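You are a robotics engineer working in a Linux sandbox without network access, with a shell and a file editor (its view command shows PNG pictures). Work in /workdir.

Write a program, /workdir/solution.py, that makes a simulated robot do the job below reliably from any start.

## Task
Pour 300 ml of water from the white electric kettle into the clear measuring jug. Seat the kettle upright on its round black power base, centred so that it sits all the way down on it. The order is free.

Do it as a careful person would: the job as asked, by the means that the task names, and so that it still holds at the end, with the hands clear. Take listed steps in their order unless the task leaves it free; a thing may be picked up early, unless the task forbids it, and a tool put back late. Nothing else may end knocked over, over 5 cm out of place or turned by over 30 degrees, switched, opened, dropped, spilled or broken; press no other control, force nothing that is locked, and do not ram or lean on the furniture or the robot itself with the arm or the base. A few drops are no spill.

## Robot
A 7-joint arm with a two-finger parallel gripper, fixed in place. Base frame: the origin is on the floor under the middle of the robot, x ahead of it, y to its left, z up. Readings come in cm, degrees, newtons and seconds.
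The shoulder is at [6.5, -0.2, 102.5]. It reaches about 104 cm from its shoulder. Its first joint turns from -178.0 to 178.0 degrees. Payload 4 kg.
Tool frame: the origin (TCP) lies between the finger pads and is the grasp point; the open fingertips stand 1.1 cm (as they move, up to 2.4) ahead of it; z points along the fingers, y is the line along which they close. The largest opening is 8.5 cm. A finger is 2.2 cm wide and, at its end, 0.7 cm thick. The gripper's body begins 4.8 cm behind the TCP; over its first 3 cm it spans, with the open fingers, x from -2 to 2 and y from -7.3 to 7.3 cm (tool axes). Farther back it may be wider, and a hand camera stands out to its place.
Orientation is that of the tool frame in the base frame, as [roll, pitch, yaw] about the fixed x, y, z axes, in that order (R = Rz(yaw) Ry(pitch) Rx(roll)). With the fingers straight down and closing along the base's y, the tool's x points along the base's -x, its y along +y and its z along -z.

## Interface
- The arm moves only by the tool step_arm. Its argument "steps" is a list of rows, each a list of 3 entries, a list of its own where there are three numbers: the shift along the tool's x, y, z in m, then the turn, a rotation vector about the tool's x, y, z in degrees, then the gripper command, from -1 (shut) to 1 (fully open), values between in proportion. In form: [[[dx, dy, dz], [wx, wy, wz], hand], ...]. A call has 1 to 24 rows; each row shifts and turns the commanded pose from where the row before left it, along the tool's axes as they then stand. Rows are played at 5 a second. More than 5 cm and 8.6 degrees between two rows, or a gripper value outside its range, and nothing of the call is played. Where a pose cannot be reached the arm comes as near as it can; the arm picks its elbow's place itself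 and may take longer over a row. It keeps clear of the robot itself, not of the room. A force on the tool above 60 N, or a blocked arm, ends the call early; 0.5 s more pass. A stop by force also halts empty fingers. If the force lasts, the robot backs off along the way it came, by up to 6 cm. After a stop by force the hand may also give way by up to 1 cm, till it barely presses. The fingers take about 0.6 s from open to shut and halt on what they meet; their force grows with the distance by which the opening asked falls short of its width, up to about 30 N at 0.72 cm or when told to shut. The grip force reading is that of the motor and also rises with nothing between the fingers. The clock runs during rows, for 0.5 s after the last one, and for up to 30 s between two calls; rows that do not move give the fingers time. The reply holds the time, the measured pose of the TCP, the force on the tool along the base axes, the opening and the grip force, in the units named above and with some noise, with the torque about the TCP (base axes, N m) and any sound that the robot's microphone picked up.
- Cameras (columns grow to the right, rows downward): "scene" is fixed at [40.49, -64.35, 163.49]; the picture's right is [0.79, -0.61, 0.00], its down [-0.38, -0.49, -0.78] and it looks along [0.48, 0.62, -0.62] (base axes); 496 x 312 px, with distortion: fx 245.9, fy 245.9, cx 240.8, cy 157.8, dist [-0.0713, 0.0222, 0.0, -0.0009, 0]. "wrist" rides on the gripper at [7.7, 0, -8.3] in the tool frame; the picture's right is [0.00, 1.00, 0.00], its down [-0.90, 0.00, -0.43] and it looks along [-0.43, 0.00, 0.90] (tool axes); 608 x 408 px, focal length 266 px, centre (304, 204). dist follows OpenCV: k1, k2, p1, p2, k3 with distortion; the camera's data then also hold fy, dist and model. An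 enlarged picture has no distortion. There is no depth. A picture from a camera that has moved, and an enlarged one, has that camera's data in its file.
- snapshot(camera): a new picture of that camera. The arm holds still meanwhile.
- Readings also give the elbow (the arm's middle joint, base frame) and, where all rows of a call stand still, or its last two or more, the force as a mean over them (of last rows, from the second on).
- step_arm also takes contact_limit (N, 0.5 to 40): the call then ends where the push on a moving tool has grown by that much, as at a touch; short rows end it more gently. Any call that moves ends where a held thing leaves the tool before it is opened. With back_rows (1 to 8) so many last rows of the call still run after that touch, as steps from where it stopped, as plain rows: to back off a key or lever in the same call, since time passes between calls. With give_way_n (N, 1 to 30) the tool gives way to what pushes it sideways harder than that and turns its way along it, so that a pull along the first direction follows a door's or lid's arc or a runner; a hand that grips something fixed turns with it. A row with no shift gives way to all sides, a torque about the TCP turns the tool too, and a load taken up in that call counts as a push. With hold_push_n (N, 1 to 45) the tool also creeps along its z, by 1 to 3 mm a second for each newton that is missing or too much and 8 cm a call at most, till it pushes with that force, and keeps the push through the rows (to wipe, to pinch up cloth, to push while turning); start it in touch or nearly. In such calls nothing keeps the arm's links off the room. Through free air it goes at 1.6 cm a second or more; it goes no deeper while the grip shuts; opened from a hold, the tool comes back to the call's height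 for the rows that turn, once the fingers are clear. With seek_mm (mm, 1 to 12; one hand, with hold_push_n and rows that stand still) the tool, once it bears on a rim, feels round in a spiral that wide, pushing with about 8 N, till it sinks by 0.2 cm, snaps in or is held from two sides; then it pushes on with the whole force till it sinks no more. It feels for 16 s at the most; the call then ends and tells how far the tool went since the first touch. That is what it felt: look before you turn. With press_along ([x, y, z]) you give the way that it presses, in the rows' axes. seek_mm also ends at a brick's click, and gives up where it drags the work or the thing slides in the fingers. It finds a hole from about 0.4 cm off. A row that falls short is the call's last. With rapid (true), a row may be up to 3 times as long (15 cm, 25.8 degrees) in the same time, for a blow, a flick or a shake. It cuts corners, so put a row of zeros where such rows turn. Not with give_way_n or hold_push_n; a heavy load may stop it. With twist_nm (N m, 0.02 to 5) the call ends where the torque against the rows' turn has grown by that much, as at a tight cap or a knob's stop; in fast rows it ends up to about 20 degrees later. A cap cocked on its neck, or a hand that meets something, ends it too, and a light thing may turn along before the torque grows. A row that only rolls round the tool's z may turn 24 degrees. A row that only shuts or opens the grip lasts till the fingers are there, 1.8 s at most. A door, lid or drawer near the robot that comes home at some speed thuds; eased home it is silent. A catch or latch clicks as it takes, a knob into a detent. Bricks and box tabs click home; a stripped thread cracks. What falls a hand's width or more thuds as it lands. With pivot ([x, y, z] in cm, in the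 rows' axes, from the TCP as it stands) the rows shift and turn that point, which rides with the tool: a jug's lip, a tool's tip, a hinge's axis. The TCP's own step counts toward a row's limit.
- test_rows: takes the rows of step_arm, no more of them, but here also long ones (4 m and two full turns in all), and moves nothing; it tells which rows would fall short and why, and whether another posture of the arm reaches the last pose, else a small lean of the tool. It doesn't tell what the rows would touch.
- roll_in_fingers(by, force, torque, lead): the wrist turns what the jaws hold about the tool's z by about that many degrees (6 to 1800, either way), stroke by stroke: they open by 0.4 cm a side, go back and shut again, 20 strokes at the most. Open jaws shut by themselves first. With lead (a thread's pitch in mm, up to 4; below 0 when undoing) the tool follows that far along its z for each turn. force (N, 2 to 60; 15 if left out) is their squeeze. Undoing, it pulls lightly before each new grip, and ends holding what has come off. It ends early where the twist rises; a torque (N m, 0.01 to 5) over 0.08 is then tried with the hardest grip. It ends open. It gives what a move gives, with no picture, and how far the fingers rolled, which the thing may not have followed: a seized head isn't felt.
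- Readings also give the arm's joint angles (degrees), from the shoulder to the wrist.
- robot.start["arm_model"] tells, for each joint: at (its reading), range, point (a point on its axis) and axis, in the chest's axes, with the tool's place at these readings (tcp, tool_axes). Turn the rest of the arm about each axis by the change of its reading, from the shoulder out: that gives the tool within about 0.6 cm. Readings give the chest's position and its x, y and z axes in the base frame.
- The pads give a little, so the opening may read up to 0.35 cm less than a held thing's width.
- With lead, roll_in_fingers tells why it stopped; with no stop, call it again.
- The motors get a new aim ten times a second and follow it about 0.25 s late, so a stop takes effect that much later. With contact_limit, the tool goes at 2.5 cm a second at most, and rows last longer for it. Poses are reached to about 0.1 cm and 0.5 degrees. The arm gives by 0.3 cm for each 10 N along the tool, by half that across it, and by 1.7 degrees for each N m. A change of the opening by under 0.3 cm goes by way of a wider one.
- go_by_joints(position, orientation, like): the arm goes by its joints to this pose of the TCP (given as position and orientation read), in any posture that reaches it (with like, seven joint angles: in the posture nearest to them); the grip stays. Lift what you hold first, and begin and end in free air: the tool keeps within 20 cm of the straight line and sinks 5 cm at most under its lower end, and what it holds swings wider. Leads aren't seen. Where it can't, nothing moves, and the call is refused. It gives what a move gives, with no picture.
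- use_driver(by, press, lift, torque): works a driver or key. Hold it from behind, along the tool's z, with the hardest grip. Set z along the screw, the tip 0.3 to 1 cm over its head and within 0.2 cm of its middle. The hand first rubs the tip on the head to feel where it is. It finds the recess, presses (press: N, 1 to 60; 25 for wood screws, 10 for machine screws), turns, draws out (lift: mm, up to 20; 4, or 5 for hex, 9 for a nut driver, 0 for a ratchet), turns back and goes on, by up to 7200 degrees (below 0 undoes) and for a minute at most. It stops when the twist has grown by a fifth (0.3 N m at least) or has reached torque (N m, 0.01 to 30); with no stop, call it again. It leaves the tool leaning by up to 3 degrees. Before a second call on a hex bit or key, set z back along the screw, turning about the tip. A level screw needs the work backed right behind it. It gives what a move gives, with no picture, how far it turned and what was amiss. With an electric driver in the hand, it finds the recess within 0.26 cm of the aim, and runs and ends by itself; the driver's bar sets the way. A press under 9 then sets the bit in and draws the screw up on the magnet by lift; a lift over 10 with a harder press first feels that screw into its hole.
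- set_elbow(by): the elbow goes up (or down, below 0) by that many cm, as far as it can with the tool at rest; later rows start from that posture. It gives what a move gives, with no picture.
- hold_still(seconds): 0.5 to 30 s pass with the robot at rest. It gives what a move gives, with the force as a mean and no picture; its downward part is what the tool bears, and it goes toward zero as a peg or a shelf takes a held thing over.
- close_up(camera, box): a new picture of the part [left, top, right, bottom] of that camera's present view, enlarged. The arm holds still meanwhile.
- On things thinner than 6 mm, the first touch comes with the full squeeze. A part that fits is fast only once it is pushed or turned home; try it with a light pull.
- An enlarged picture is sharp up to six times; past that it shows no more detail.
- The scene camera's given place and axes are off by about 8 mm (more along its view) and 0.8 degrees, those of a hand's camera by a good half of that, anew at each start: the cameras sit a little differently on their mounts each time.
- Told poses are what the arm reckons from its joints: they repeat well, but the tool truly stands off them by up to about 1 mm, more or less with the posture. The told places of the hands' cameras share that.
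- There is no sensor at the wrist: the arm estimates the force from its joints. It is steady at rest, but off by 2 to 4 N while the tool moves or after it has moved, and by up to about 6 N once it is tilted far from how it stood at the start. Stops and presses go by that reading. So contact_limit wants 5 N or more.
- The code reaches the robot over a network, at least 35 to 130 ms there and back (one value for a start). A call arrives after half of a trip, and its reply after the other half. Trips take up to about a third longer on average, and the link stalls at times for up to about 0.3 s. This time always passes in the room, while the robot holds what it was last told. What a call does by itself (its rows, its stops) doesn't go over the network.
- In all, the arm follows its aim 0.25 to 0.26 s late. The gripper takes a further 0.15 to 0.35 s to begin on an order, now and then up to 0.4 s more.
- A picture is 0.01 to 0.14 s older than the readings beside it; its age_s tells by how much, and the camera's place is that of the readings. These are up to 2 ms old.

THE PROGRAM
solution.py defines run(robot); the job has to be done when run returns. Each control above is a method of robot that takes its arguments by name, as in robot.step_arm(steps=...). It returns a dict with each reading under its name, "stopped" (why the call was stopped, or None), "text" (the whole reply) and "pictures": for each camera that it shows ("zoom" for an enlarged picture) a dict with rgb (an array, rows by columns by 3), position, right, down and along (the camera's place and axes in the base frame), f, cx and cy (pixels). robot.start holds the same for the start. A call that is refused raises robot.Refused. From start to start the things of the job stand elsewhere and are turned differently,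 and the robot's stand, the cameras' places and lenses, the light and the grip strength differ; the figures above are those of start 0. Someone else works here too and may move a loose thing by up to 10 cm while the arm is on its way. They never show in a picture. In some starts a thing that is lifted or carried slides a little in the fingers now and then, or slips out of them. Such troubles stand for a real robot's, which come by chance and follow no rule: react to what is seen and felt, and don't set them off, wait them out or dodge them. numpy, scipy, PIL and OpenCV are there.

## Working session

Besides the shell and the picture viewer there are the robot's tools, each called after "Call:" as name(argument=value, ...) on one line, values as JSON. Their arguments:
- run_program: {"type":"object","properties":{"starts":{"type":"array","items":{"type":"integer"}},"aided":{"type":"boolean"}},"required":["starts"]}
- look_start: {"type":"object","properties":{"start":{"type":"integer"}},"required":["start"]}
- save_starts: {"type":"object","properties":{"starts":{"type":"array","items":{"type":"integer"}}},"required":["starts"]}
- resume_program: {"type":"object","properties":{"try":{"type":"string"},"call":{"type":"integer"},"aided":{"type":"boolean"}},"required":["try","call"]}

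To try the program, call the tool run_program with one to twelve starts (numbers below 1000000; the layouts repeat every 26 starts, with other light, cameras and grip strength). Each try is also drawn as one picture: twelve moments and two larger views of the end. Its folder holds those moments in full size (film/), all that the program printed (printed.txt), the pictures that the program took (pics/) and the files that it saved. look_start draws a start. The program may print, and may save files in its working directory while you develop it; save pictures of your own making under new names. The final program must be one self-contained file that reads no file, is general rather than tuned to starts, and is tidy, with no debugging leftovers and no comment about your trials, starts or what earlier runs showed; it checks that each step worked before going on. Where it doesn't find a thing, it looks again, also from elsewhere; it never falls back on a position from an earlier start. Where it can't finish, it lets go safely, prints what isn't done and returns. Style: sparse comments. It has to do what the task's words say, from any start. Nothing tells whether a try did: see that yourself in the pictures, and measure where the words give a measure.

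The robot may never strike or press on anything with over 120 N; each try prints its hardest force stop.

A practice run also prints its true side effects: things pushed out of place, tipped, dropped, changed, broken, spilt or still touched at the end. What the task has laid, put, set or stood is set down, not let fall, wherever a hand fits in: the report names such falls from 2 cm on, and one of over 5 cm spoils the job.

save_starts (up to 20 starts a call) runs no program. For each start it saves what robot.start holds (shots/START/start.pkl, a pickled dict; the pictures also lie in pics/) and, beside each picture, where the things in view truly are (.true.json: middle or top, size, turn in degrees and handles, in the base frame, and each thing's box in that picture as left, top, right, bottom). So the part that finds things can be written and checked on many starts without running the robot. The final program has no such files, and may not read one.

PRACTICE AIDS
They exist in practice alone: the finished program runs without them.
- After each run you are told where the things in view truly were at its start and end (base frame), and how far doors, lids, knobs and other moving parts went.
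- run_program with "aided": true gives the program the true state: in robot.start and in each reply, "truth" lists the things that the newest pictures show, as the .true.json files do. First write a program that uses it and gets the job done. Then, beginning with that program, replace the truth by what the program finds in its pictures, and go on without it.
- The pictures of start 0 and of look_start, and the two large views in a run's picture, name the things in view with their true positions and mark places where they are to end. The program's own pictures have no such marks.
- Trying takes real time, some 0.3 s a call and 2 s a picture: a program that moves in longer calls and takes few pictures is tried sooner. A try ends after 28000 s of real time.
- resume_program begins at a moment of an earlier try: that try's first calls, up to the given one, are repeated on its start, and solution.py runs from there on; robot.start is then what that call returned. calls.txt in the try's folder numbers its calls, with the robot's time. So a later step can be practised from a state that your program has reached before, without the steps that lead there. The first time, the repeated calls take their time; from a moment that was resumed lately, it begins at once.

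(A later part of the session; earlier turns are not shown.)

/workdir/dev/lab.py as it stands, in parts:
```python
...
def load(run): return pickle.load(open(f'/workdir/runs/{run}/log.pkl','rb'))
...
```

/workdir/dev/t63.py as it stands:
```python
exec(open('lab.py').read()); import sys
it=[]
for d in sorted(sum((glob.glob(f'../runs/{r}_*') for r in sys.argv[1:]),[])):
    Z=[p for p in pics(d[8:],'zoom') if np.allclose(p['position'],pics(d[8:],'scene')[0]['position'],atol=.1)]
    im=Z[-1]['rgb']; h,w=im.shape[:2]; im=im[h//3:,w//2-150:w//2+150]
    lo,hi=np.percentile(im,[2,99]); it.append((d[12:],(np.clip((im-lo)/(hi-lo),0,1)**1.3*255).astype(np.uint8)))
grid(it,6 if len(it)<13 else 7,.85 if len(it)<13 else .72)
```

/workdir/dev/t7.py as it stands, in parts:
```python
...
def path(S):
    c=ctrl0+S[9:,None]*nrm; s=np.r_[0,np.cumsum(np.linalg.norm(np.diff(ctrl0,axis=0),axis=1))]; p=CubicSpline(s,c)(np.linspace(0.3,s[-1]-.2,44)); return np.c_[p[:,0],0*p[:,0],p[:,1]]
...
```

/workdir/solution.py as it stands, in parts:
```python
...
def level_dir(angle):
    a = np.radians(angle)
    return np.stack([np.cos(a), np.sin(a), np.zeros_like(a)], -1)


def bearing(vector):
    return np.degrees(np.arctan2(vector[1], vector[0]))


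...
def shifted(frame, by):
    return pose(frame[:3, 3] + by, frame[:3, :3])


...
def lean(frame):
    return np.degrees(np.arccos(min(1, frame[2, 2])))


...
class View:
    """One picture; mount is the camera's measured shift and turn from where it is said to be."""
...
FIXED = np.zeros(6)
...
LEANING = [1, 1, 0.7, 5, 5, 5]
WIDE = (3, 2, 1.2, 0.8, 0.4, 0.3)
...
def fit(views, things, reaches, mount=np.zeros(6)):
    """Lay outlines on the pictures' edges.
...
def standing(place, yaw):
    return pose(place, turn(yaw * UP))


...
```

Call:
run_program(starts=[1102,1103,1104,1105,1106,1107,1108,1109,1110,1111,1112,1113])

```text
start 1102: the program ran to its end; ended at 207 s after 148 calls; force stops 0; side effects: none; picture: runs/057_start1102/film.png
truly, at the start (base frame, cm): electric kettle middle [35.8, 35.6, 97.8], turned 175.0 degrees; measuring jug middle [40.0, 15.3, 95.2], turned 178.0 degrees; kettle base top [77.8, 29.6, 89.7], turned 178.0 degrees; kettle lid middle [38.6, 35.3, 107.9], turned to -0.0 degrees (shut 0.0, open 82.0); dish cloth middle [40.9, -6.3, 89.4], its own corners [[38.8, -2.6, 88.1], [35.0, -8.3, 88.1], [48.1, -13.5, 88.1], [50.4, 5.1, 88.1]], 30% lying open; kitchen scale tare button middle [57.9, 2.0, 89.9], slid to -0.0 (shut 0.0, open 0.2); teapot lid middle [69.4, -12.5, 100.9], turned 0.0 degrees
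truly, at the end (base frame, cm): electric kettle middle [76.3, 26.5, 99.4], turned -112.0 degrees; measuring jug middle [40.0, 15.3, 95.2], turned 178.0 degrees; kettle lid middle [77.4, 29.1, 109.5], turned to -0.0 degrees (shut 0.0, open 82.0); lunch box lid middle [97.1, 20.0, 115.0], turned to -0.0 degrees (shut 0.0, open 105.0); kettle switch middle [66.4, 27.9, 91.8], turned to 0.0 degrees (shut 0.0, open 14.0); lunch box middle [97.4, 20.0, 110.4], turned -93.0 degrees; lid middle [84.0, 1.0, 104.7], turned -90.0 degrees; kettle base middle [77.8, 29.6, 89.1], turned 178.0 degrees; kettle base cord middle [81.9, 16.3, 90.7]; teacup middle [97.4, 41.0, 111.4], turned -60.0 degrees; kettle base plug middle [91.9, 13.0, 97.5], turned -90.0 degrees; kitchen scale middle [66.5, 7.5, 88.9], turned -90.0 degrees; tumbler middle [64.2, 50.5, 95.0], turned -90.0 degrees; glass storage jar middle [84.0, 1.0, 96.2], turned -90.0 degrees; kitchen scale tare button middle [57.9, 2.0, 89.9], slid to -0.0 (shut 0.0, open 0.2); cereal bowl middle [97.4, -2.0, 111.7], turned -90.0 degrees
truly, parts that move: kettle lid turns from 0 (shut) to 82 (open) degrees: -0 at the start, -0 to -0 on the way, -0 at the end; kitchen scale tare button slides from 0 (shut) to 2 (open) mm: -0 at the start, -0 to -0 on the way, -0 at the end; kettle switch turns from 0 (shut) to 14 (open) degrees: -0 at the start, -0 to -0 on the way, 0 at the end; top drawer slides from 0 (shut) to 475 (open) mm: 0 at the start, 0 to 0 on the way, 0 at the end; second drawer slides from 0 (shut) to 475 (open) mm: 0 at the start, 0 to 0 on the way, 0 at the end; lunch box lid turns from 0 (shut) to 105 (open) degrees: -0 at the start, -0 to -0 on the way, -0 at the end
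Done: the jug holds about 296 ml and the kettle is seated on its base.

start 1103: the program ran to its end; ended at 223 s after 151 calls; force stops 0; side effects: none; picture: runs/057_start1103/film.png
truly, at the start (base frame, cm): electric kettle middle [33.1, 45.5, 97.8], turned 134.0 degrees; measuring jug middle [35.3, 14.7, 95.2], turned 17.0 degrees; kettle base top [74.0, 30.0, 89.7], turned -90.0 degrees; kettle lid middle [35.0, 43.5, 107.9], turned to -0.0 degrees (shut 0.0, open 82.0); kitchen scale tare button middle [57.9, 2.0, 89.9], slid to -0.0 (shut 0.0, open 0.2); dish cloth middle [40.9, -6.3, 89.4], its own corners [[38.8, -2.6, 88.1], [35.0, -8.3, 88.1], [48.1, -13.5, 88.1], [50.4, 5.1, 88.1]], 30% lying open; teaspoon middle [51.0, 49.5, 88.7], turned -82.0 degrees
truly, at the end (base frame, cm): electric kettle middle [72.5, 27.2, 99.4], turned -112.0 degrees; measuring jug middle [35.3, 14.7, 95.2], turned 17.0 degrees; kettle lid middle [73.6, 29.8, 109.5], turned to -0.0 degrees (shut 0.0, open 82.0); kettle switch middle [62.7, 28.6, 91.8], turned to 0.0 degrees (shut 0.0, open 14.0); lunch box lid middle [97.1, 20.0, 115.0], turned to -0.0 degrees (shut 0.0, open 105.0); kettle base middle [74.0, 30.0, 89.1], turned -90.0 degrees; lid middle [84.0, 1.0, 104.7], turned -90.0 degrees; lunch box middle [97.4, 20.0, 110.4], turned -93.0 degrees; kitchen scale middle [66.5, 7.5, 88.9], turned -90.0 degrees; tumbler middle [64.2, 50.5, 95.0], turned -90.0 degrees; teacup middle [97.4, 41.0, 111.4], turned -60.0 degrees; kettle base plug middle [91.9, 13.0, 97.5], turned -90.0 degrees; kettle base cord middle [87.7, 18.2, 89.3]; teaspoon middle [51.0, 49.5, 88.7], turned -82.0 degrees; glass storage jar middle [84.0, 1.0, 96.2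], turned -90.0 degrees; teapot lid middle [69.4, -12.5, 100.9], turned 0.0 degrees
truly, parts that move: kettle lid turns from 0 (shut) to 82 (open) degrees: -0 at the start, -0 to -0 on the way, -0 at the end; kitchen scale tare button slides from 0 (shut) to 2 (open) mm: -0 at the start, -0 to -0 on the way, -0 at the end; kettle switch turns from 0 (shut) to 14 (open) degrees: -0 at the start, -0 to -0 on the way, 0 at the end; top drawer slides from 0 (shut) to 475 (open) mm: 0 at the start, 0 to 0 on the way, 0 at the end; lunch box lid turns from 0 (shut) to 105 (open) degrees: -0 at the start, -0 to -0 on the way, -0 at the end
Done: the jug holds about 292 ml and the kettle is seated on its base.

start 1104: the program ran to its end; ended at 292 s after 199 calls; force stops 0; side effects: none; picture: runs/057_start1104/film.png
truly, at the start (base frame, cm): electric kettle middle [41.2, 44.7, 97.8], turned 12.0 degrees; measuring jug middle [45.4, 1.5, 95.2], turned 72.0 degrees; kettle base top [90.2, 13.2, 91.0], turned -83.0 degrees; kettle lid middle [38.4, 44.1, 107.9], turned to -0.0 degrees (shut 0.0, open 82.0)
truly, at the end (base frame, cm): electric kettle middle [87.4, 10.7, 99.8], turned -122.0 degrees; measuring jug middle [45.4, 1.5, 95.2], turned 72.0 degrees; kettle lid middle [88.3, 13.3, 109.9], turned to -0.0 degrees (shut 0.0, open 82.0); kettle switch middle [78.4, 13.5, 91.6], turned to 0.0 degrees (shut 0.0, open 14.0); lid middle [94.0, -9.0, 104.7], turned -90.0 degrees; lunch box lid middle [107.1, 10.0, 115.0], turned to -0.0 degrees (shut 0.0, open 105.0); lunch box middle [107.4, 10.0, 110.4], turned -93.0 degrees; kitchen scale middle [76.0, -2.7, 88.9], turned -89.0 degrees; kettle base middle [90.1, 12.9,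 89.7], turned -87.0 degrees; kettle base plug middle [101.9, 3.0, 97.5], turned -90.0 degrees; glass storage jar middle [94.0, -9.0, 96.2], turned -90.0 degrees; teacup middle [107.4, 31.0, 111.4], turned -60.0 degrees; cereal bowl middle [107.4, -12.0, 111.7], turned -90.0 degrees; tumbler middle [74.2, 40.5, 95.0], turned -90.0 degrees; teapot middle [79.0, -22.5, 93.9], turned 0.0 degrees
truly, parts that move: kettle lid turns from 0 (shut) to 82 (open) degrees: -0 at the start, -0 to -0 on the way, -0 at the end; kitchen scale tare button slides from 0 (shut) to 2 (open) mm: -0 at the start, -0 to -0 on the way, -0 at the end; lunch box lid turns from 0 (shut) to 105 (open) degrees: -0 at the start, -0 to -0 on the way, -0 at the end; kettle switch turns from 0 (shut) to 14 (open) degrees: -0 at the start, -0 to -0 on the way, 0 at the end; top drawer slides from 0 (shut) to 475 (open) mm: 0 at the start, 0 to 0 on the way, 0 at the end
Done: the jug holds about 295 ml and the kettle is seated on its base.

start 1105: the program ran to its end; ended at 219 s after 156 calls; force stops 0; side effects: none; picture: runs/057_start1105/film.png
truly, at the start (base frame, cm): electric kettle middle [38.8, 29.5, 97.8], turned -41.0 degrees; measuring jug middle [37.9, -3.1, 95.2], turned -122.0 degrees; kettle base top [79.0, 15.0, 89.7], turned -90.0 degrees; dish cloth middle [45.9, -21.3, 89.4], its own corners [[43.8, -17.6, 88.1], [40.0, -23.3, 88.1], [53.1, -28.5, 88.1], [55.4, -9.9, 88.1]], 30% lying open
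truly, at the end (base frame, cm): electric kettle middle [77.5, 12.0, 99.4], turned -112.0 degrees; measuring jug middle [37.9, -3.1, 95.2], turned -122.0 degrees; kettle lid middle [78.6, 14.6, 109.5], turned to -0.0 degrees (shut 0.0, open 82.0); kettle switch middle [67.7, 13.5, 91.8], turned to 0.0 degrees (shut 0.0, open 14.0); lunch box lid middle [102.1, 5.0, 115.0], turned to -0.0 degrees (shut 0.0, open 105.0); kettle base middle [79.0, 15.0, 89.1], turned -90.0 degrees; lid middle [89.0, -14.0, 104.7], turned -90.0 degrees; lunch box middle [102.4, 5.0, 110.4], turned -93.0 degrees; kitchen scale middle [71.5, -7.5, 88.9], turned -90.0 degrees; tumbler middle [69.2, 35.5, 95.0], turned -90.0 degrees; kettle base plug middle [96.9, -2.0, 97.5], turned -90.0 degrees; teacup middle [102.4, 26.0, 111.4], turned -60.0 degrees; kitchen scale tare button middle [62.9, -13.0, 89.9], slid to -0.0 (shut 0.0, open 0.2); kettle base cord middle [92.7, 3.2, 89.3]; glass storage jar middle [89.0, -14.0, 96.2], turned -90.0 degrees; teaspoon middle [56.0, 34.5, 88.7], turned -82.0 degrees
truly, parts that move: kettle lid turns from 0 (shut) to 82 (open) degrees: -0 at the start, -0 to -0 on the way, -0 at the end; kettle switch turns from 0 (shut) to 14 (open) degrees: -0 at the start, -0 to -0 on the way, 0 at the end; kitchen scale tare button slides from 0 (shut) to 2 (open) mm: -0 at the start, -0 to -0 on the way, -0 at the end; top drawer slides from 0 (shut) to 475 (open) mm: 0 at the start, 0 to 0 on the way, 0 at the end; second drawer slides from 0 (shut) to 475 (open) mm: 0 at the start, 0 to 0 on the way, 0 at the end; lunch box lid turns from 0 (shut) to 105 (open) degrees: -0 at the start, -0 to -0 on the way, -0 at the end
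Done: the jug holds about 295 ml and the kettle is seated on its base.

start 1106: the program ran to its end; ended at 221 s after 160 calls; force stops 0; side effects: none; picture: runs/057_start1106/film.png
truly, at the start (base frame, cm): electric kettle middle [37.4, 21.6, 97.8], turned -119.0 degrees; measuring jug middle [31.4, -5.9, 95.2], turned 81.0 degrees; kettle base top [82.4, 15.4, 89.7], turned 179.0 degrees; kettle lid middle [38.8, 24.1, 107.9], turned to -0.0 degrees (shut 0.0, open 82.0); kettle switch middle [27.8, 24.2, 90.2], turned to -0.0 degrees (shut 0.0, open 14.0)
truly, at the end (base frame, cm): electric kettle middle [82.6, 12.7, 99.4], turned -88.0 degrees; measuring jug middle [31.4, -5.9, 95.2], turned 81.0 degrees; kettle lid middle [82.5, 15.5, 109.5], turned to -0.0 degrees (shut 0.0, open 82.0); lunch box lid middle [102.1, 5.0, 115.0], turned to -0.0 degrees (shut 0.0, open 105.0); lunch box middle [102.4, 5.0, 110.4], turned -93.0 degrees; lid middle [89.0, -14.0, 104.7], turned -90.0 degrees; kettle switch middle [73.1, 9.9, 91.8], turned to 0.0 degrees (shut 0.0, open 14.0); kettle base plug middle [96.9, -2.0, 97.5], turned -90.0 degrees; kettle base cord middle [86.9, 1.9, 90.8]; teacup middle [102.4, 26.0, 111.4], turned -60.0 degrees; kettle base middle [82.4, 15.5, 89.1], turned 179.0 degrees; kitchen scale middle [71.5, -7.5, 88.9], turned -90.0 degrees; cereal bowl middle [102.4, -17.0, 111.7], turned -90.0 degrees; glass storage jar middle [89.0, -14.0, 96.2], turned -90.0 degrees; teapot lid middle [74.4, -27.5, 100.9], turned 0.0 degrees; tumbler middle [69.2, 35.5, 95.0], turned -90.0 degrees
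truly, parts that move: kettle lid turns from 0 (shut) to 82 (open) degrees: -0 at the start, -0 to -0 on the way, -0 at the end; kettle switch turns from 0 (shut) to 14 (open) degrees: -0 at the start, -0 to -0 on the way, 0 at the end; kitchen scale tare button slides from 0 (shut) to 2 (open) mm: -0 at the start, -0 to -0 on the way, -0 at the end; top drawer slides from 0 (shut) to 475 (open) mm: 0 at the start, 0 to 0 on the way, 0 at the end; second drawer slides from 0 (shut) to 475 (open) mm: 0 at the start, 0 to 0 on the way, 0 at the end; dial turns from 0 (shut) to 355 (open) degrees: 0 at the start, 0 to 0 on the way, 0 at the end; lunch box lid turns from 0 (shut) to 105 (open) degrees: -0 at the start, -0 to -0 on the way, -0 at the end
Done: the jug holds about 302 ml and the kettle is seated on its base.

start 1107: the program ran to its end; ended at 223 s after 152 calls; force stops 0; side effects: none; picture: runs/057_start1107/film.png
truly, at the start (base frame, cm): electric kettle middle [32.9, 25.9, 97.8], turned -120.0 degrees; measuring jug middle [33.3, -5.5, 95.2], turned -14.0 degrees; kettle base top [66.8, 12.8, 89.7], turned -88.0 degrees; kettle lid middle [34.4, 28.3, 107.9], turned to -0.0 degrees (shut 0.0, open 82.0); dish cloth middle [40.9, -21.3, 89.4], its own corners [[38.8, -17.6, 88.1], [35.0, -23.3, 88.1], [48.1, -28.5, 88.1], [50.4, -9.9, 88.1]], 30% lying open; kitchen scale tare button middle [57.9, -13.0, 89.9], slid to -0.0 (shut 0.0, open 0.2)
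truly, at the end (base frame, cm): electric kettle middle [65.2, 9.9, 99.4], turned -117.0 degrees; measuring jug middle [33.3, -5.5, 95.2], turned -14.0 degrees; kettle lid middle [66.5, 12.4, 109.5], turned to -0.0 degrees (shut 0.0, open 82.0); kettle switch middle [55.5, 12.2, 91.8], turned to 0.0 degrees (shut 0.0, open 14.0); kettle base middle [66.8, 12.8, 89.1], turned -88.0 degrees; kitchen scale middle [66.5, -7.5, 88.9], turned -90.0 degrees; kitchen scale tare button middle [57.9, -13.0, 89.9], slid to -0.0 (shut 0.0, open 0.2); lid middle [84.0, -14.0, 104.7], turned -90.0 degrees; tumbler middle [64.2, 35.5, 95.0], turned -90.0 degrees; teaspoon middle [51.0, 34.5, 88.7], turned -82.0 degrees; lunch box lid middle [97.1, 5.0, 115.0], turned to -0.0 degrees (shut 0.0, open 105.0); kettle base cord middle [83.7, 3.1, 89.9]; lunch box middle [97.4, 5.0, 110.4], turned -93.0 degrees; kettle base plug middle [91.9, -2.0, 97.5], turned -90.0 degrees
truly, parts that move: kettle lid turns from 0 (shut) to 82 (open) degrees: -0 at the start, -0 to -0 on the way, -0 at the end; kitchen scale tare button slides from 0 (shut) to 2 (open) mm: -0 at the start, -0 to -0 on the way, -0 at the end; kettle switch turns from 0 (shut) to 14 (open) degrees: -0 at the start, -0 to -0 on the way, 0 at the end; top drawer slides from 0 (shut) to 475 (open) mm: 0 at the start, 0 to 0 on the way, 0 at the end; second drawer slides from 0 (shut) to 475 (open) mm: 0 at the start, 0 to 0 on the way, 0 at the end; lunch box lid turns from 0 (shut) to 105 (open) degrees: -0 at the start, -0 to -0 on the way, -0 at the end
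Done: the jug holds about 298 ml and the kettle is seated on its base.

start 1108: the program ran to its end; ended at 193 s after 136 calls; force stops 0; side effects: none; picture: runs/057_start1108/film.png
truly, at the start (base frame, cm): electric kettle middle [36.5, 44.5, 97.8], turned 3.0 degrees; measuring jug middle [42.0, 6.8, 95.2], turned -60.0 degrees; kettle base top [71.5, 19.5, 89.7], turned -104.0 degrees; kettle lid middle [33.7, 44.4, 107.9], turned to -0.0 degrees (shut 0.0, open 82.0); kettle switch middle [39.5, 35.0, 90.2], turned to -0.0 degrees (shut 0.0, open 14.0)
truly, at the end (base frame, cm): electric kettle middle [69.7, 16.8, 99.4], turned -117.0 degrees; measuring jug middle [42.0, 6.8, 95.2], turned -60.0 degrees; kettle lid middle [71.0, 19.2, 109.5], turned to -0.0 degrees (shut 0.0, open 82.0); kettle switch middle [60.0, 19.1, 91.8], turned to 0.0 degrees (shut 0.0, open 14.0); kettle base middle [71.5, 19.5, 89.1], turned -104.0 degrees; kitchen scale middle [71.5, -2.5, 88.9], turned -90.0 degrees; tumbler middle [69.2, 40.5, 95.0], turned -90.0 degrees; kitchen scale tare button middle [62.9, -8.0, 89.9], slid to -0.0 (shut 0.0, open 0.2); teaspoon middle [56.0, 39.5, 88.7], turned -82.0 degrees; lid middle [89.0, -9.0, 104.7], turned -90.0 degrees; lunch box lid middle [102.1, 10.0, 115.0], turned to -0.0 degrees (shut 0.0, open 105.0); kettle base cord middle [87.6, 8.0, 90.5]; lunch box middle [102.4, 10.0, 110.4], turned -93.0 degrees
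truly, parts that move: kettle lid turns from 0 (shut) to 82 (open) degrees: -0 at the start, -0 to -0 on the way, -0 at the end; kettle switch turns from 0 (shut) to 14 (open) degrees: -0 at the start, -0 to -0 on the way, 0 at the end; top drawer slides from 0 (shut) to 475 (open) mm: 0 at the start, 0 to 0 on the way, 0 at the end; second drawer slides from 0 (shut) to 475 (open) mm: 0 at the start, 0 to 0 on the way, 0 at the end; kitchen scale tare button slides from 0 (shut) to 2 (open) mm: -0 at the start, -0 to -0 on the way, -0 at the end; lunch box lid turns from 0 (shut) to 105 (open) degrees: -0 at the start, -0 to -0 on the way, -0 at the end
Done: the jug holds about 297 ml and the kettle is seated on its base.

start 1109: the program ran to its end; ended at 217 s after 153 calls; force stops 0; side effects: none; picture: runs/057_start1109/film.png
truly, at the start (base frame, cm): electric kettle middle [30.4, 29.2, 97.8], turned 87.0 degrees; measuring jug middle [29.6, 2.1, 95.2], turned -159.0 degrees; kettle base top [71.4, 20.3, 89.7], turned -72.0 degrees; kettle lid middle [30.2, 26.4, 107.9], turned to -0.0 degrees (shut 0.0, open 82.0); kettle switch middle [40.1, 31.2, 90.2], turned to -0.0 degrees (shut 0.0, open 14.0); teaspoon middle [51.0, 39.5, 88.7], turned -82.0 degrees
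truly, at the end (base frame, cm): electric kettle middle [70.2, 17.3, 99.4], turned -112.0 degrees; measuring jug middle [29.6, 2.1, 95.2], turned -159.0 degrees; kettle lid middle [71.3, 19.9, 109.5], turned to -0.0 degrees (shut 0.0, open 82.0); kettle switch middle [60.3, 18.7, 91.8], turned to 0.0 degrees (shut 0.0, open 14.0); kettle base middle [71.4, 20.3, 89.1], turned -72.0 degrees; lunch box lid middle [97.1, 10.0, 115.0], turned to -0.0 degrees (shut 0.0, open 105.0); lid middle [84.0, -9.0, 104.7], turned -90.0 degrees; kitchen scale middle [66.5, -2.5, 88.9], turned -90.0 degrees; tumbler middle [64.2, 40.5, 95.0], turned -90.0 degrees; lunch box middle [97.4, 10.0, 110.4], turned -93.0 degrees; kitchen scale tare button middle [57.9, -8.0, 89.9], slid to -0.0 (shut 0.0, open 0.2); kettle base plug middle [91.9, 3.0, 97.5], turned -90.0 degrees; teacup middle [97.4, 31.0, 111.4], turned -60.0 degrees; kettle base cord middle [86.4, 10.8, 89.8]; teaspoon middle [51.0, 39.5, 88.7], turned -82.0 degrees; glass storage jar middle [84.0, -9.0, 96.2], turned -90.0 degrees
truly, parts that move: kettle lid turns from 0 (shut) to 82 (open) degrees: -0 at the start, -0 to -0 on the way, -0 at the end; kettle switch turns from 0 (shut) to 14 (open) degrees: -0 at the start, -0 to -0 on the way, 0 at the end; kitchen scale tare button slides from 0 (shut) to 2 (open) mm: -0 at the start, -0 to -0 on the way, -0 at the end; top drawer slides from 0 (shut) to 475 (open) mm: 0 at the start, 0 to 0 on the way, 0 at the end; second drawer slides from 0 (shut) to 475 (open) mm: 0 at the start, 0 to 0 on the way, 0 at the end; lunch box lid turns from 0 (shut) to 105 (open) degrees: -0 at the start, -0 to -0 on the way, -0 at the end
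Done: the jug holds about 295 ml and the kettle is seated on its base.

start 1110: the program ran to its end; ended at 208 s after 149 calls; force stops 0; side effects: none; picture: runs/057_start1110/film.png
truly, at the start (base frame, cm): electric kettle middle [47.0, 24.9, 97.8], turned -90.0 degrees; measuring jug middle [48.0, 3.5, 95.2], turned -90.0 degrees; kettle base top [84.0, 20.0, 89.7], turned -90.0 degrees; kettle lid middle [47.1, 27.7, 107.9], turned to -0.0 degrees (shut 0.0, open 82.0); kettle switch middle [37.3, 22.5, 90.2], turned to -0.0 degrees (shut 0.0, open 14.0); teaspoon middle [61.0, 39.5, 88.7], turned -82.0 degrees
truly, at the end (base frame, cm): electric kettle middle [82.2, 17.3, 99.4], turned -123.0 degrees; measuring jug middle [48.0, 3.5, 95.2], turned -90.0 degrees; kettle lid middle [83.7, 19.6, 109.5], turned to -0.0 degrees (shut 0.0, open 82.0); kettle switch middle [72.8, 20.5, 91.8], turned to 0.0 degrees (shut 0.0, open 14.0); lunch box lid middle [107.1, 10.0, 115.0], turned to -0.0 degrees (shut 0.0, open 105.0); kettle base middle [84.0, 20.0, 89.1], turned -90.0 degrees; lunch box middle [107.4, 10.0, 110.4], turned -93.0 degrees; lid middle [94.0, -9.0, 104.7], turned -90.0 degrees; tumbler middle [74.2, 40.5, 95.0], turned -90.0 degrees; kitchen scale middle [76.5, -2.5, 88.9], turned -90.0 degrees; teacup middle [107.4, 31.0, 111.4], turned -60.0 degrees; kettle base plug middle [101.9, 3.0, 97.5], turned -90.0 degrees; teaspoon middle [61.0, 39.5, 88.7], turned -82.0 degrees; kettle base cord middle [97.7, 8.2, 89.3]; glass storage jar middle [94.0, -9.0, 96.2], turned -90.0 degrees; tumbler middle [74.2, 50.0, 95.0], turned -90.0 degrees
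truly, parts that move: kettle lid turns from 0 (shut) to 82 (open) degrees: -0 at the start, -0 to -0 on the way, -0 at the end; kettle switch turns from 0 (shut) to 14 (open) degrees: -0 at the start, -0 to -0 on the way, 0 at the end; top drawer slides from 0 (shut) to 475 (open) mm: 0 at the start, 0 to 0 on the way, 0 at the end; kitchen scale tare button slides from 0 (shut) to 2 (open) mm: -0 at the start, -0 to -0 on the way, -0 at the end; second drawer slides from 0 (shut) to 475 (open) mm: 0 at the start, 0 to 0 on the way, 0 at the end; lunch box lid turns from 0 (shut) to 105 (open) degrees: -0 at the start, -0 to -0 on the way, -0 at the end
Done: the jug holds about 301 ml and the kettle is seated on its base.

start 1111: the program ran to its end; ended at 313 s after 209 calls; force stops 0; side effects: none; picture: runs/057_start1111/film.png
truly, at the start (base frame, cm): electric kettle middle [34.4, 22.3, 97.8], turned -90.0 degrees; measuring jug middle [31.8, -7.6, 95.2], turned 162.0 degrees; kettle base top [82.7, 0.8, 90.0], turned -114.0 degrees; kettle lid middle [34.5, 25.1, 107.9], turned to -0.0 degrees (shut 0.0, open 82.0); kettle switch middle [24.7, 20.0, 90.2], turned to -0.0 degrees (shut 0.0, open 14.0); teaspoon middle [51.0, 29.5, 88.7], turned -82.0 degrees
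truly, at the end (base frame, cm): electric kettle middle [80.2, -0.9, 99.9], turned -118.0 degrees; measuring jug middle [31.8, -7.6, 95.2], turned 162.0 degrees; kettle lid middle [80.6, 1.7, 110.0], turned to -0.0 degrees (shut 0.0, open 82.0); lid middle [84.0, -19.0, 104.7], turned -90.0 degrees; lunch box lid middle [97.1, 0.0, 115.0], turned to -0.0 degrees (shut 0.0, open 105.0); kettle switch middle [71.3, 1.4, 91.4], turned to -0.0 degrees (shut 0.0, open 14.0); lunch box middle [97.4, 0.0, 110.4], turned -93.0 degrees; kettle base plug middle [91.9, -7.0, 97.5], turned -90.0 degrees; kitchen scale middle [65.9, -12.8, 88.9], turned -88.0 degrees; glass storage jar middle [84.0, -19.0, 96.2], turned -90.0 degrees; cereal bowl middle [97.4, -22.0, 111.7], turned -90.0 degrees; kettle base middle [83.0, 1.5, 89.4], turned -108.0 degrees; teapot lid middle [69.4, -32.5, 100.9], turned 0.0 degrees; kitchen scale tare button middle [57.5, -18.6, 89.9], slid to -0.0 (shut 0.0, open 0.2); kettle base cord middle [89.9, -3.8, 90.1]; teacup middle [97.4, 21.0, 111.4], turned -60.0 degrees
truly, parts that move: kettle lid turns from 0 (shut) to 82 (open) degrees: -0 at the start, -0 to -0 on the way, -0 at the end; kettle switch turns from 0 (shut) to 14 (open) degrees: -0 at the start, -0 to -0 on the way, -0 at the end; lunch box lid turns from 0 (shut) to 105 (open) degrees: -0 at the start, -0 to -0 on the way, -0 at the end; kitchen scale tare button slides from 0 (shut) to 2 (open) mm: -0 at the start, -0 to -0 on the way, -0 at the end; top drawer slides from 0 (shut) to 475 (open) mm: 0 at the start, 0 to 0 on the way, 0 at the end; second drawer slides from 0 (shut) to 475 (open) mm: 0 at the start, 0 to 0 on the way, 0 at the end; dial turns from 0 (shut) to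 355 (open) degrees: 0 at the start, 0 to 0 on the way, 0 at the end
Not done: the kettle is not seated on its base.

start 1112: the program ran to its end; ended at 416 s after 332 calls; force stops 0; side effects: none; picture: runs/057_start1112/film.png
truly, at the start (base frame, cm): electric kettle middle [37.0, 25.9, 97.8], turned 175.0 degrees; measuring jug middle [40.2, -3.9, 95.2], turned -174.0 degrees; kettle base top [87.1, 8.5, 90.6], turned 125.0 degrees; kettle lid middle [39.8, 25.6, 107.9], turned to -0.0 degrees (shut 0.0, open 82.0); dish cloth middle [45.9, -16.3, 89.4], its own corners [[43.8, -12.6, 88.1], [40.0, -18.3, 88.1], [53.1, -23.5, 88.1], [55.4, -4.9, 88.1]], 30% lying open; kitchen scale tare button middle [61.6, -9.0, 89.9], slid to -0.0 (shut 0.0, open 0.2)
truly, at the end (base frame, cm): electric kettle middle [86.0, 8.5, 100.1], turned -126.0 degrees; measuring jug middle [40.2, -3.9, 95.2], turned -174.0 degrees; kettle lid middle [87.2, 11.2, 110.2], turned to -0.0 degrees (shut 0.0, open 82.0); lid middle [89.0, -9.0, 104.7], turned -90.0 degrees; lunch box lid middle [102.1, 10.0, 115.0], turned to -0.0 degrees (shut 0.0, open 105.0); lunch box middle [102.4, 10.0, 110.4], turned -93.0 degrees; kettle switch middle [77.2, 11.8, 91.9], turned to 0.0 degrees (shut 0.0, open 14.0); kettle base plug middle [96.9, 3.0, 97.5], turned -91.0 degrees; cereal bowl middle [102.4, -12.0, 111.7], turned -90.0 degrees; kitchen scale middle [70.0, -3.5, 88.9], turned -89.0 degrees; glass storage jar middle [89.0, -9.0, 96.2], turned -90.0 degrees; kettle base middle [88.6, 10.7, 89.5], turned 127.0 degrees; teapot lid middle [74.4, -22.5, 100.9], turned 0.0 degrees; teacup middle [102.4, 31.0, 111.4], turned -60.0 degrees; teapot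 middle [74.0, -22.5, 93.9], turned 0.0 degrees
truly, parts that move: kettle lid turns from 0 (shut) to 82 (open) degrees: -0 at the start, -0 to -0 on the way, -0 at the end; kitchen scale tare button slides from 0 (shut) to 2 (open) mm: -0 at the start, -0 to -0 on the way, -0 at the end; kettle switch turns from 0 (shut) to 14 (open) degrees: -0 at the start, -0 to -0 on the way, 0 at the end; lunch box lid turns from 0 (shut) to 105 (open) degrees: -0 at the start, -0 to -0 on the way, -0 at the end; dial turns from 0 (shut) to 355 (open) degrees: 0 at the start, 0 to 0 on the way, 0 at the end; top drawer slides from 0 (shut) to 475 (open) mm: 0 at the start, 0 to 0 on the way, 0 at the end; second drawer slides from 0 (shut) to 475 (open) mm: 0 at the start, 0 to 0 on the way, 0 at the end
Starting over: the kettle is not where it was set down.
Starting over: the kettle is not where it was.
Not done: the kettle is not seated on its base.

start 1113: the program ran to its end; ended at 368 s after 249 calls; force stops 0; side effects: none; picture: runs/057_start1113/film.png
truly, at the start (base frame, cm): electric kettle middle [27.9, 34.6, 97.8], turned 93.0 degrees; measuring jug middle [30.2, 7.0, 95.2], turned 112.0 degrees; kettle base top [74.0, 20.0, 89.7], turned -90.0 degrees; kettle lid middle [28.0, 31.8, 107.9], turned to -0.0 degrees (shut 0.0, open 82.0); kettle switch middle [37.5, 37.5, 90.2], turned to -0.0 degrees (shut 0.0, open 14.0)
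truly, at the end (base frame, cm): electric kettle middle [72.5, 17.5, 99.4], turned -119.0 degrees; measuring jug middle [30.2, 7.0, 95.2], turned 112.0 degrees; kettle lid middle [73.9, 19.9, 109.5], turned to -0.0 degrees (shut 0.0, open 82.0); kettle switch middle [62.9, 20.1, 91.8], turned to 0.0 degrees (shut 0.0, open 14.0); lunch box lid middle [97.1, 10.0, 115.0], turned to -0.0 degrees (shut 0.0, open 105.0); kettle base middle [74.0, 20.0, 89.1], turned -90.0 degrees; lid middle [84.0, -9.0, 104.7], turned -90.0 degrees; lunch box middle [97.4, 10.0, 110.4], turned -93.0 degrees; tumbler middle [64.2, 40.5, 95.0], turned -90.0 degrees; kitchen scale middle [66.5, -2.5, 88.9], turned -90.0 degrees; teacup middle [97.4, 31.0, 111.4], turned -60.0 degrees; kettle base plug middle [91.9, 3.0, 97.5], turned -90.0 degrees; kitchen scale tare button middle [57.9, -8.0, 89.9], slid to -0.0 (shut 0.0, open 0.2); teaspoon middle [51.0, 39.5, 88.7], turned -82.0 degrees; kettle base cord middle [87.7, 8.2, 89.3]; glass storage jar middle [84.0, -9.0, 96.2], turned -90.0 degrees
truly, parts that move: kettle lid turns from 0 (shut) to 82 (open) degrees: -0 at the start, -0 to -0 on the way, -0 at the end; kettle switch turns from 0 (shut) to 14 (open) degrees: -0 at the start, -0 to -0 on the way, 0 at the end; kitchen scale tare button slides from 0 (shut) to 2 (open) mm: -0 at the start, -0 to -0 on the way, -0 at the end; top drawer slides from 0 (shut) to 475 (open) mm: 0 at the start, 0 to 0 on the way, 0 at the end; lunch box lid turns from 0 (shut) to 105 (open) degrees: -0 at the start, -0 to -0 on the way, -0 at the end
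Starting over: the scene camera does not show the jug and its level.
Done: the jug holds about 292 ml and the kettle is seated on its base.
```

```bash
cd /workdir/dev; timeout 60 python3 t63.py 057; cd ../runs/057_start1112; awk '{printf "%s:%s:%s ", $1,$2,substr($4,1,4)}' calls.txt | tr ' ' '\n' | tail -n +145 | grep -v -E "step|hold|test" | tr '\n' ' '; echo; ls pics | grep png | tail -55 | tr '\n' ' '; grep -n "^WIDE\|^LEANING\|^def search" -A1 /workdir/solution.py; grep -n "^def search" -A22 /workdir/solution.py
```

```text
151:196.4:snap 153:197.8:snap 155:199.2:snap 157:200.7:snap 159:202.1:snap 169:224.6:snap 171:226.0:snap 173:227.6:snap 175:232.1:go_b 176:237.3:go_b 179:242.2:snap 182:243.5:snap 185:244.9:snap 188:247.1:set_ 189:247.2:snap 192:249.2:set_ 193:249.2:snap 196:251.4:set_ 197:251.5:snap 200:254.9:set_ 201:254.9:snap 204:256.5:snap 207:258.0:snap 210:260.5:set_ 211:260.5:snap 214:262.9:set_ 215:263.0:snap 218:270.1:snap 219:270.2:clos 227:285.0:set_ 228:285.1:snap 230:288.6:go_b 231:294.6:go_b 234:298.9:snap 237:300.2:snap 240:301.7:snap 243:302.9:snap 246:305.1:set_ 247:305.2:snap 250:308.3:set_ 253:309.4:snap 256:312.5:set_ 257:312.5:snap 260:314.0:snap 263:315.5:snap 266:317.0:snap 269:318.6:snap 272:325.7:snap 273:325.8:clos 281:341.4:set_ 282:341.5:snap 284:343.9:snap 288:356.2:snap 291:363.2:snap 293:369.3:set_ 294:369.4:snap 310:385.9:snap 312:387.2:snap 314:388.6:snap 316:390.0:snap 318:391.6:snap 328:413.5:snap 330:415.0:snap 332:416.4:snap 
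128_zoom.png 136_zoom.png 143_zoom.png 150_zoom.png 157_zoom.png 163_wrist.png 166_wrist.png 177_wrist.png 179_wrist.png 181_wrist.png 183_wrist.png 185_wrist.png 197_wrist.png 199_wrist.png 201_wrist.png 208_wrist.png 211_wrist.png 214_wrist.png 218_wrist.png 222_wrist.png 227_wrist.png 231_wrist.png 234_wrist.png 237_wrist.png 241_wrist.png 245_wrist.png 249_wrist.png 250_zoom.png 260_wrist.png 267_wrist.png 270_wrist.png 273_wrist.png 276_wrist.png 280_wrist.png 286_wrist.png 290_wrist.png 293_wrist.png 297_wrist.png 300_wrist.png 303_wrist.png 306_wrist.png 307_zoom.png 317_wrist.png 319_wrist.png 324_wrist.png 327_wrist.png 330_wrist.png 347_wrist.png 349_wrist.png 351_wrist.png 353_wrist.png 355_wrist.png 366_wrist.png 369_wrist.png 371_wrist.png 331:LEANING = [1, 1, 0.7, 5, 5, 5]
332:WIDE = (3, 2, 1.2, 0.8, 0.4, 0.3)
333-
--
484:def search(view, outline, frame, reach):
485-    """Slide an outline over the counter to where the picture shows it best; also tells how well."""
484:def search(view, outline, frame, reach):
485-    """Slide an outline over the counter to where the picture shows it best; also tells how well."""
486-    marks, dark = outline(apply(np.linalg.inv(frame), view.frame[:3, 3]))
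487-    points = apply(frame, marks[:, 0])
488-    along, out = ((view.pixels(apply(frame, marks[:, 0] + 0.05 * marks[:, i])) - view.pixels(points)) @ [1, 1j]
489-                  for i in (1, 2))
490-    normal = 1j * along / np.abs(along) * np.sign(np.imag(out / along))
491-    flat = cv2.GaussianBlur(view.gray, (0, 0), max(0.8, 0.2 * view.focal / apart(frame, view.frame)))
492-    rows, columns = np.gradient(flat)
493-    slope = (columns + 1j * rows) / np.hypot(np.hypot(rows, columns), 0.1 * flat + 2 if dark else 0.6)
494-    shifts = np.mgrid[-reach:reach:0.3, -reach:reach:0.3, 0:1].reshape(3, -1).T
495-    pixels = view.pixels(points + shifts[:, None])
496-    seen = view.shows(pixels)
497-    met = (view.sample(slope.real, pixels) + 1j * view.sample(slope.imag, pixels)) / normal
498-    scores = (seen * np.real(met if dark else met ** 2)).sum(1) / np.maximum(seen.sum(1), 0.7 * len(points))
499-    return shifted(frame, shifts[scores.argmax()]), scores.max()
500-
501-
502-LEVELS = np.arange(1.2, 9, 0.03)
503-
504-
505-def wall_steps(view, jug):
506-    """For each level, how much less red light there is just inside the jug's far and near walls than outside."""
```

View /workdir/pics/m.png

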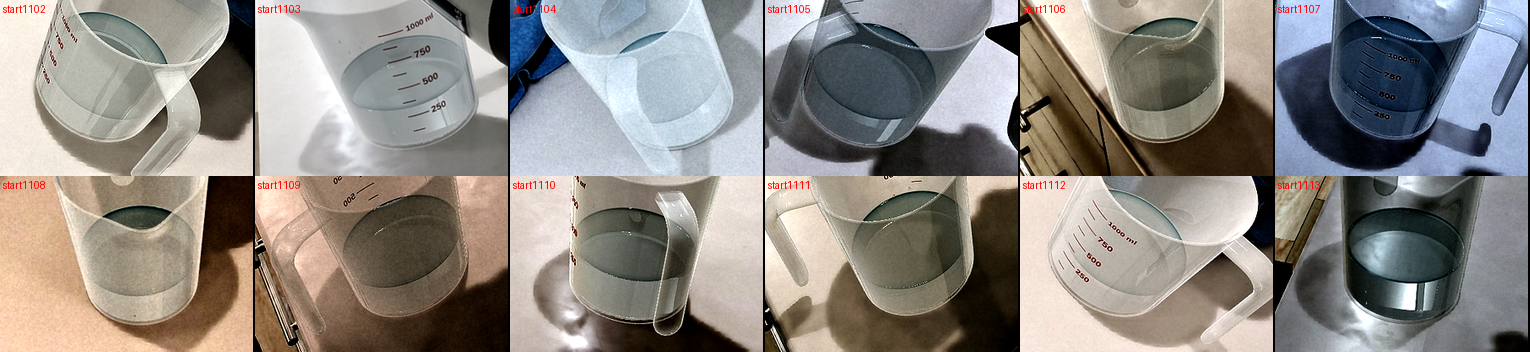

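View /workdir/runs/057_start1112/film.png

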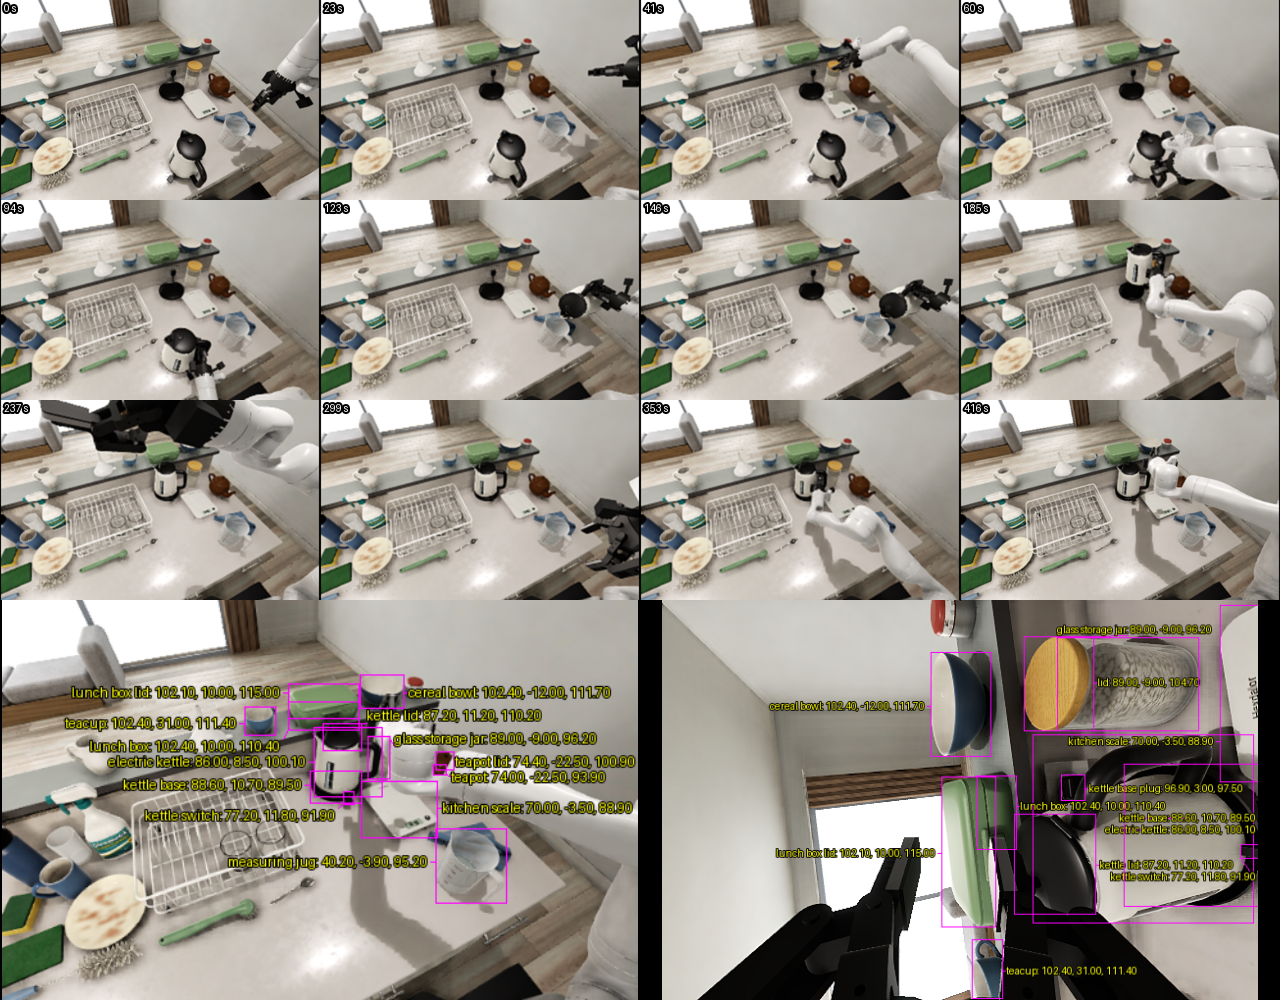

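```bash
cd /workdir/dev; cat > t70.py <<'E'
import sys,json,numpy as np
sys.path.insert(0,'/workdir')
from solution import *
from PIL import Image
def V(run,n):
    j=json.load(open(f'/workdir/runs/{run}/pics/{n:03d}_wrist.json'))
    j['rgb']=np.array(Image.open(f'/workdir/runs/{run}/pics/{n:03d}_wrist.png').convert('RGB'))
    return View(j,True,FIXED)
for run,first,later in (('057_start1112',(179,181,183,185),[(197,199,201)]),('056_start1086',(192,194,196,198),[(209,211,213),(223,225,227)])):
    vs=[V(run,n) for n in first]
    best=max((fit(vs,[(kettle_outline,standing(np.array([87.3,8.6,90.7]),y),LEANING)],WIDE) for y in (-135,-125,-115)),key=lambda r:r[1][0])
    k=best[0][0]; print(run,'first',k[:3,3].round(1),round(lean(k),1),np.round(best[1],2),bearing(k[:3,0]))
    for ns in later:
        vs=[V(run,n) for n in ns]
        (a,),(s,),_=fit(vs,[(kettle_outline,k,LEANING)],WIDE); print('  plain',a[:3,3].round(1),round(lean(a),1),round(s,2),bearing(a[:3,0]))
        res=[]
        for by in [np.zeros(3),*1.5*level_dir(np.arange(0,360,90))]:
          for up in (0,1):
            g=shifted(k,by)
            if up: g=standing(g[:3,3],bearing(g[:3,0]))
            (b,),(s,),_=fit(vs,[(kettle_outline,g,LEANING)],WIDE); res.append((s,b)); print('  ',by.round(1),up,b[:3,3].round(1),round(lean(b),1),round(s,2),round(bearing(b[:3,0])))
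        k=max(res,key=lambda r:r[0])[1]
E
time timeout 100 python3 t70.py 2>&1 | tail -50; python3 -c "
from PIL import Image
ims=[Image.open(f'/workdir/runs/057_start1112/pics/{n}_wrist.png') for n in (181,183,185,197,199,201)]
m=Image.new('RGB',(608*3,408*2))
for i,a in enumerate(ims): m.paste(a,(i%3*608,i//3*408))
m.resize((1368,612)).save('/workdir/pics/m2.png')"
```

```text
057_start1112 first [88.2  8.9 91.1] 4.5 [0.84] -131.69963584549834
  plain [85.7 16.  93.8] 28.1 0.23 -108.76759411370658
   [0. 0. 0.] 0 [85.7 16.  93.8] 28.1 0.23 -109
   [0. 0. 0.] 1 [84.9  4.2 90.7] 24.8 0.18 -159
   [1.5 0.  0. ] 0 [88.8 12.4 90.1] 10.8 0.46 -131
   [1.5 0.  0. ] 1 [89.8  8.3 93.4] 11.6 0.3 -112
   [0.  1.5 0. ] 0 [89.2 12.9 90.8] 3.7 0.8 -125
   [0.  1.5 0. ] 1 [89.6 13.1 89.6] 6.9 0.3 -138
   [-1.5  0.   0. ] 0 [86.   4.9 89.7] 18.8 0.25 -150
   [-1.5  0.   0. ] 1 [86.4  8.9 90.1] 5.3 0.25 -137
   [-0.  -1.5  0. ] 0 [85.8  4.4 89.7] 28.7 0.24 -132
   [-0.  -1.5  0. ] 1 [87.2  4.1 89.4] 11.2 0.26 -135
056_start1086 first [88.1 10.6 90. ] 3.0 [0.68] -123.7539532936792
  plain [88.  11.2 90. ] 3.0 0.77 -122.17311580640141
   [0. 0. 0.] 0 [88.  11.2 90. ] 3.0 0.77 -122
   [0. 0. 0.] 1 [88.  11.2 90. ] 3.0 0.76 -122
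   [1.5 0.  0. ] 0 [88.  11.2 90. ] 3.0 0.77 -122
   [1.5 0.  0. ] 1 [88.  11.2 90. ] 3.0 0.77 -122
   [0.  1.5 0. ] 0 [88.  11.2 90. ] 3.0 0.76 -122
   [0.  1.5 0. ] 1 [88.  11.2 90. ] 3.0 0.76 -122
   [-1.5  0.   0. ] 0 [88.  11.2 90. ] 3.0 0.77 -122
   [-1.5  0.   0. ] 1 [88.  11.2 90. ] 3.0 0.76 -122
   [-0.  -1.5  0. ] 0 [88.  11.2 90. ] 3.0 0.76 -122
   [-0.  -1.5  0. ] 1 [88.  11.2 90. ] 3.0 0.77 -122
  plain [87.2 11.8 89.7] 3.7 0.2 -112.86168312574561
   [0. 0. 0.] 0 [87.2 11.8 89.7] 3.7 0.2 -113
   [0. 0. 0.] 1 [86.2 12.4 91.6] 1.2 0.25 -113
   [1.5 0.  0. ] 0 [89.2 12.  92.7] 12.6 0.2 -113
   [1.5 0.  0. ] 1 [89.4 11.7 90.6] 5.7 0.2 -110
   [0.  1.5 0. ] 0 [88.7 14.2 90.2] 4.2 0.74 -120
   [0.  1.5 0. ] 1 [88.7 14.2 90.1] 4.2 0.75 -120
   [-1.5  0.   0. ] 0 [85.  12.4 89.2] 8.3 0.25 -118
   [-1.5  0.   0. ] 1 [82.2 10.1 89.3] 24.3 0.24 -124
   [-0.  -1.5  0. ] 0 [86.7  4.3 89. ] 26.7 0.23 -132
   [-0.  -1.5  0. ] 1 [86.8  4.3 88.9] 26.5 0.2 -133
real	0m3.554s
user	0m3.655s
sys	0m0.050s
```

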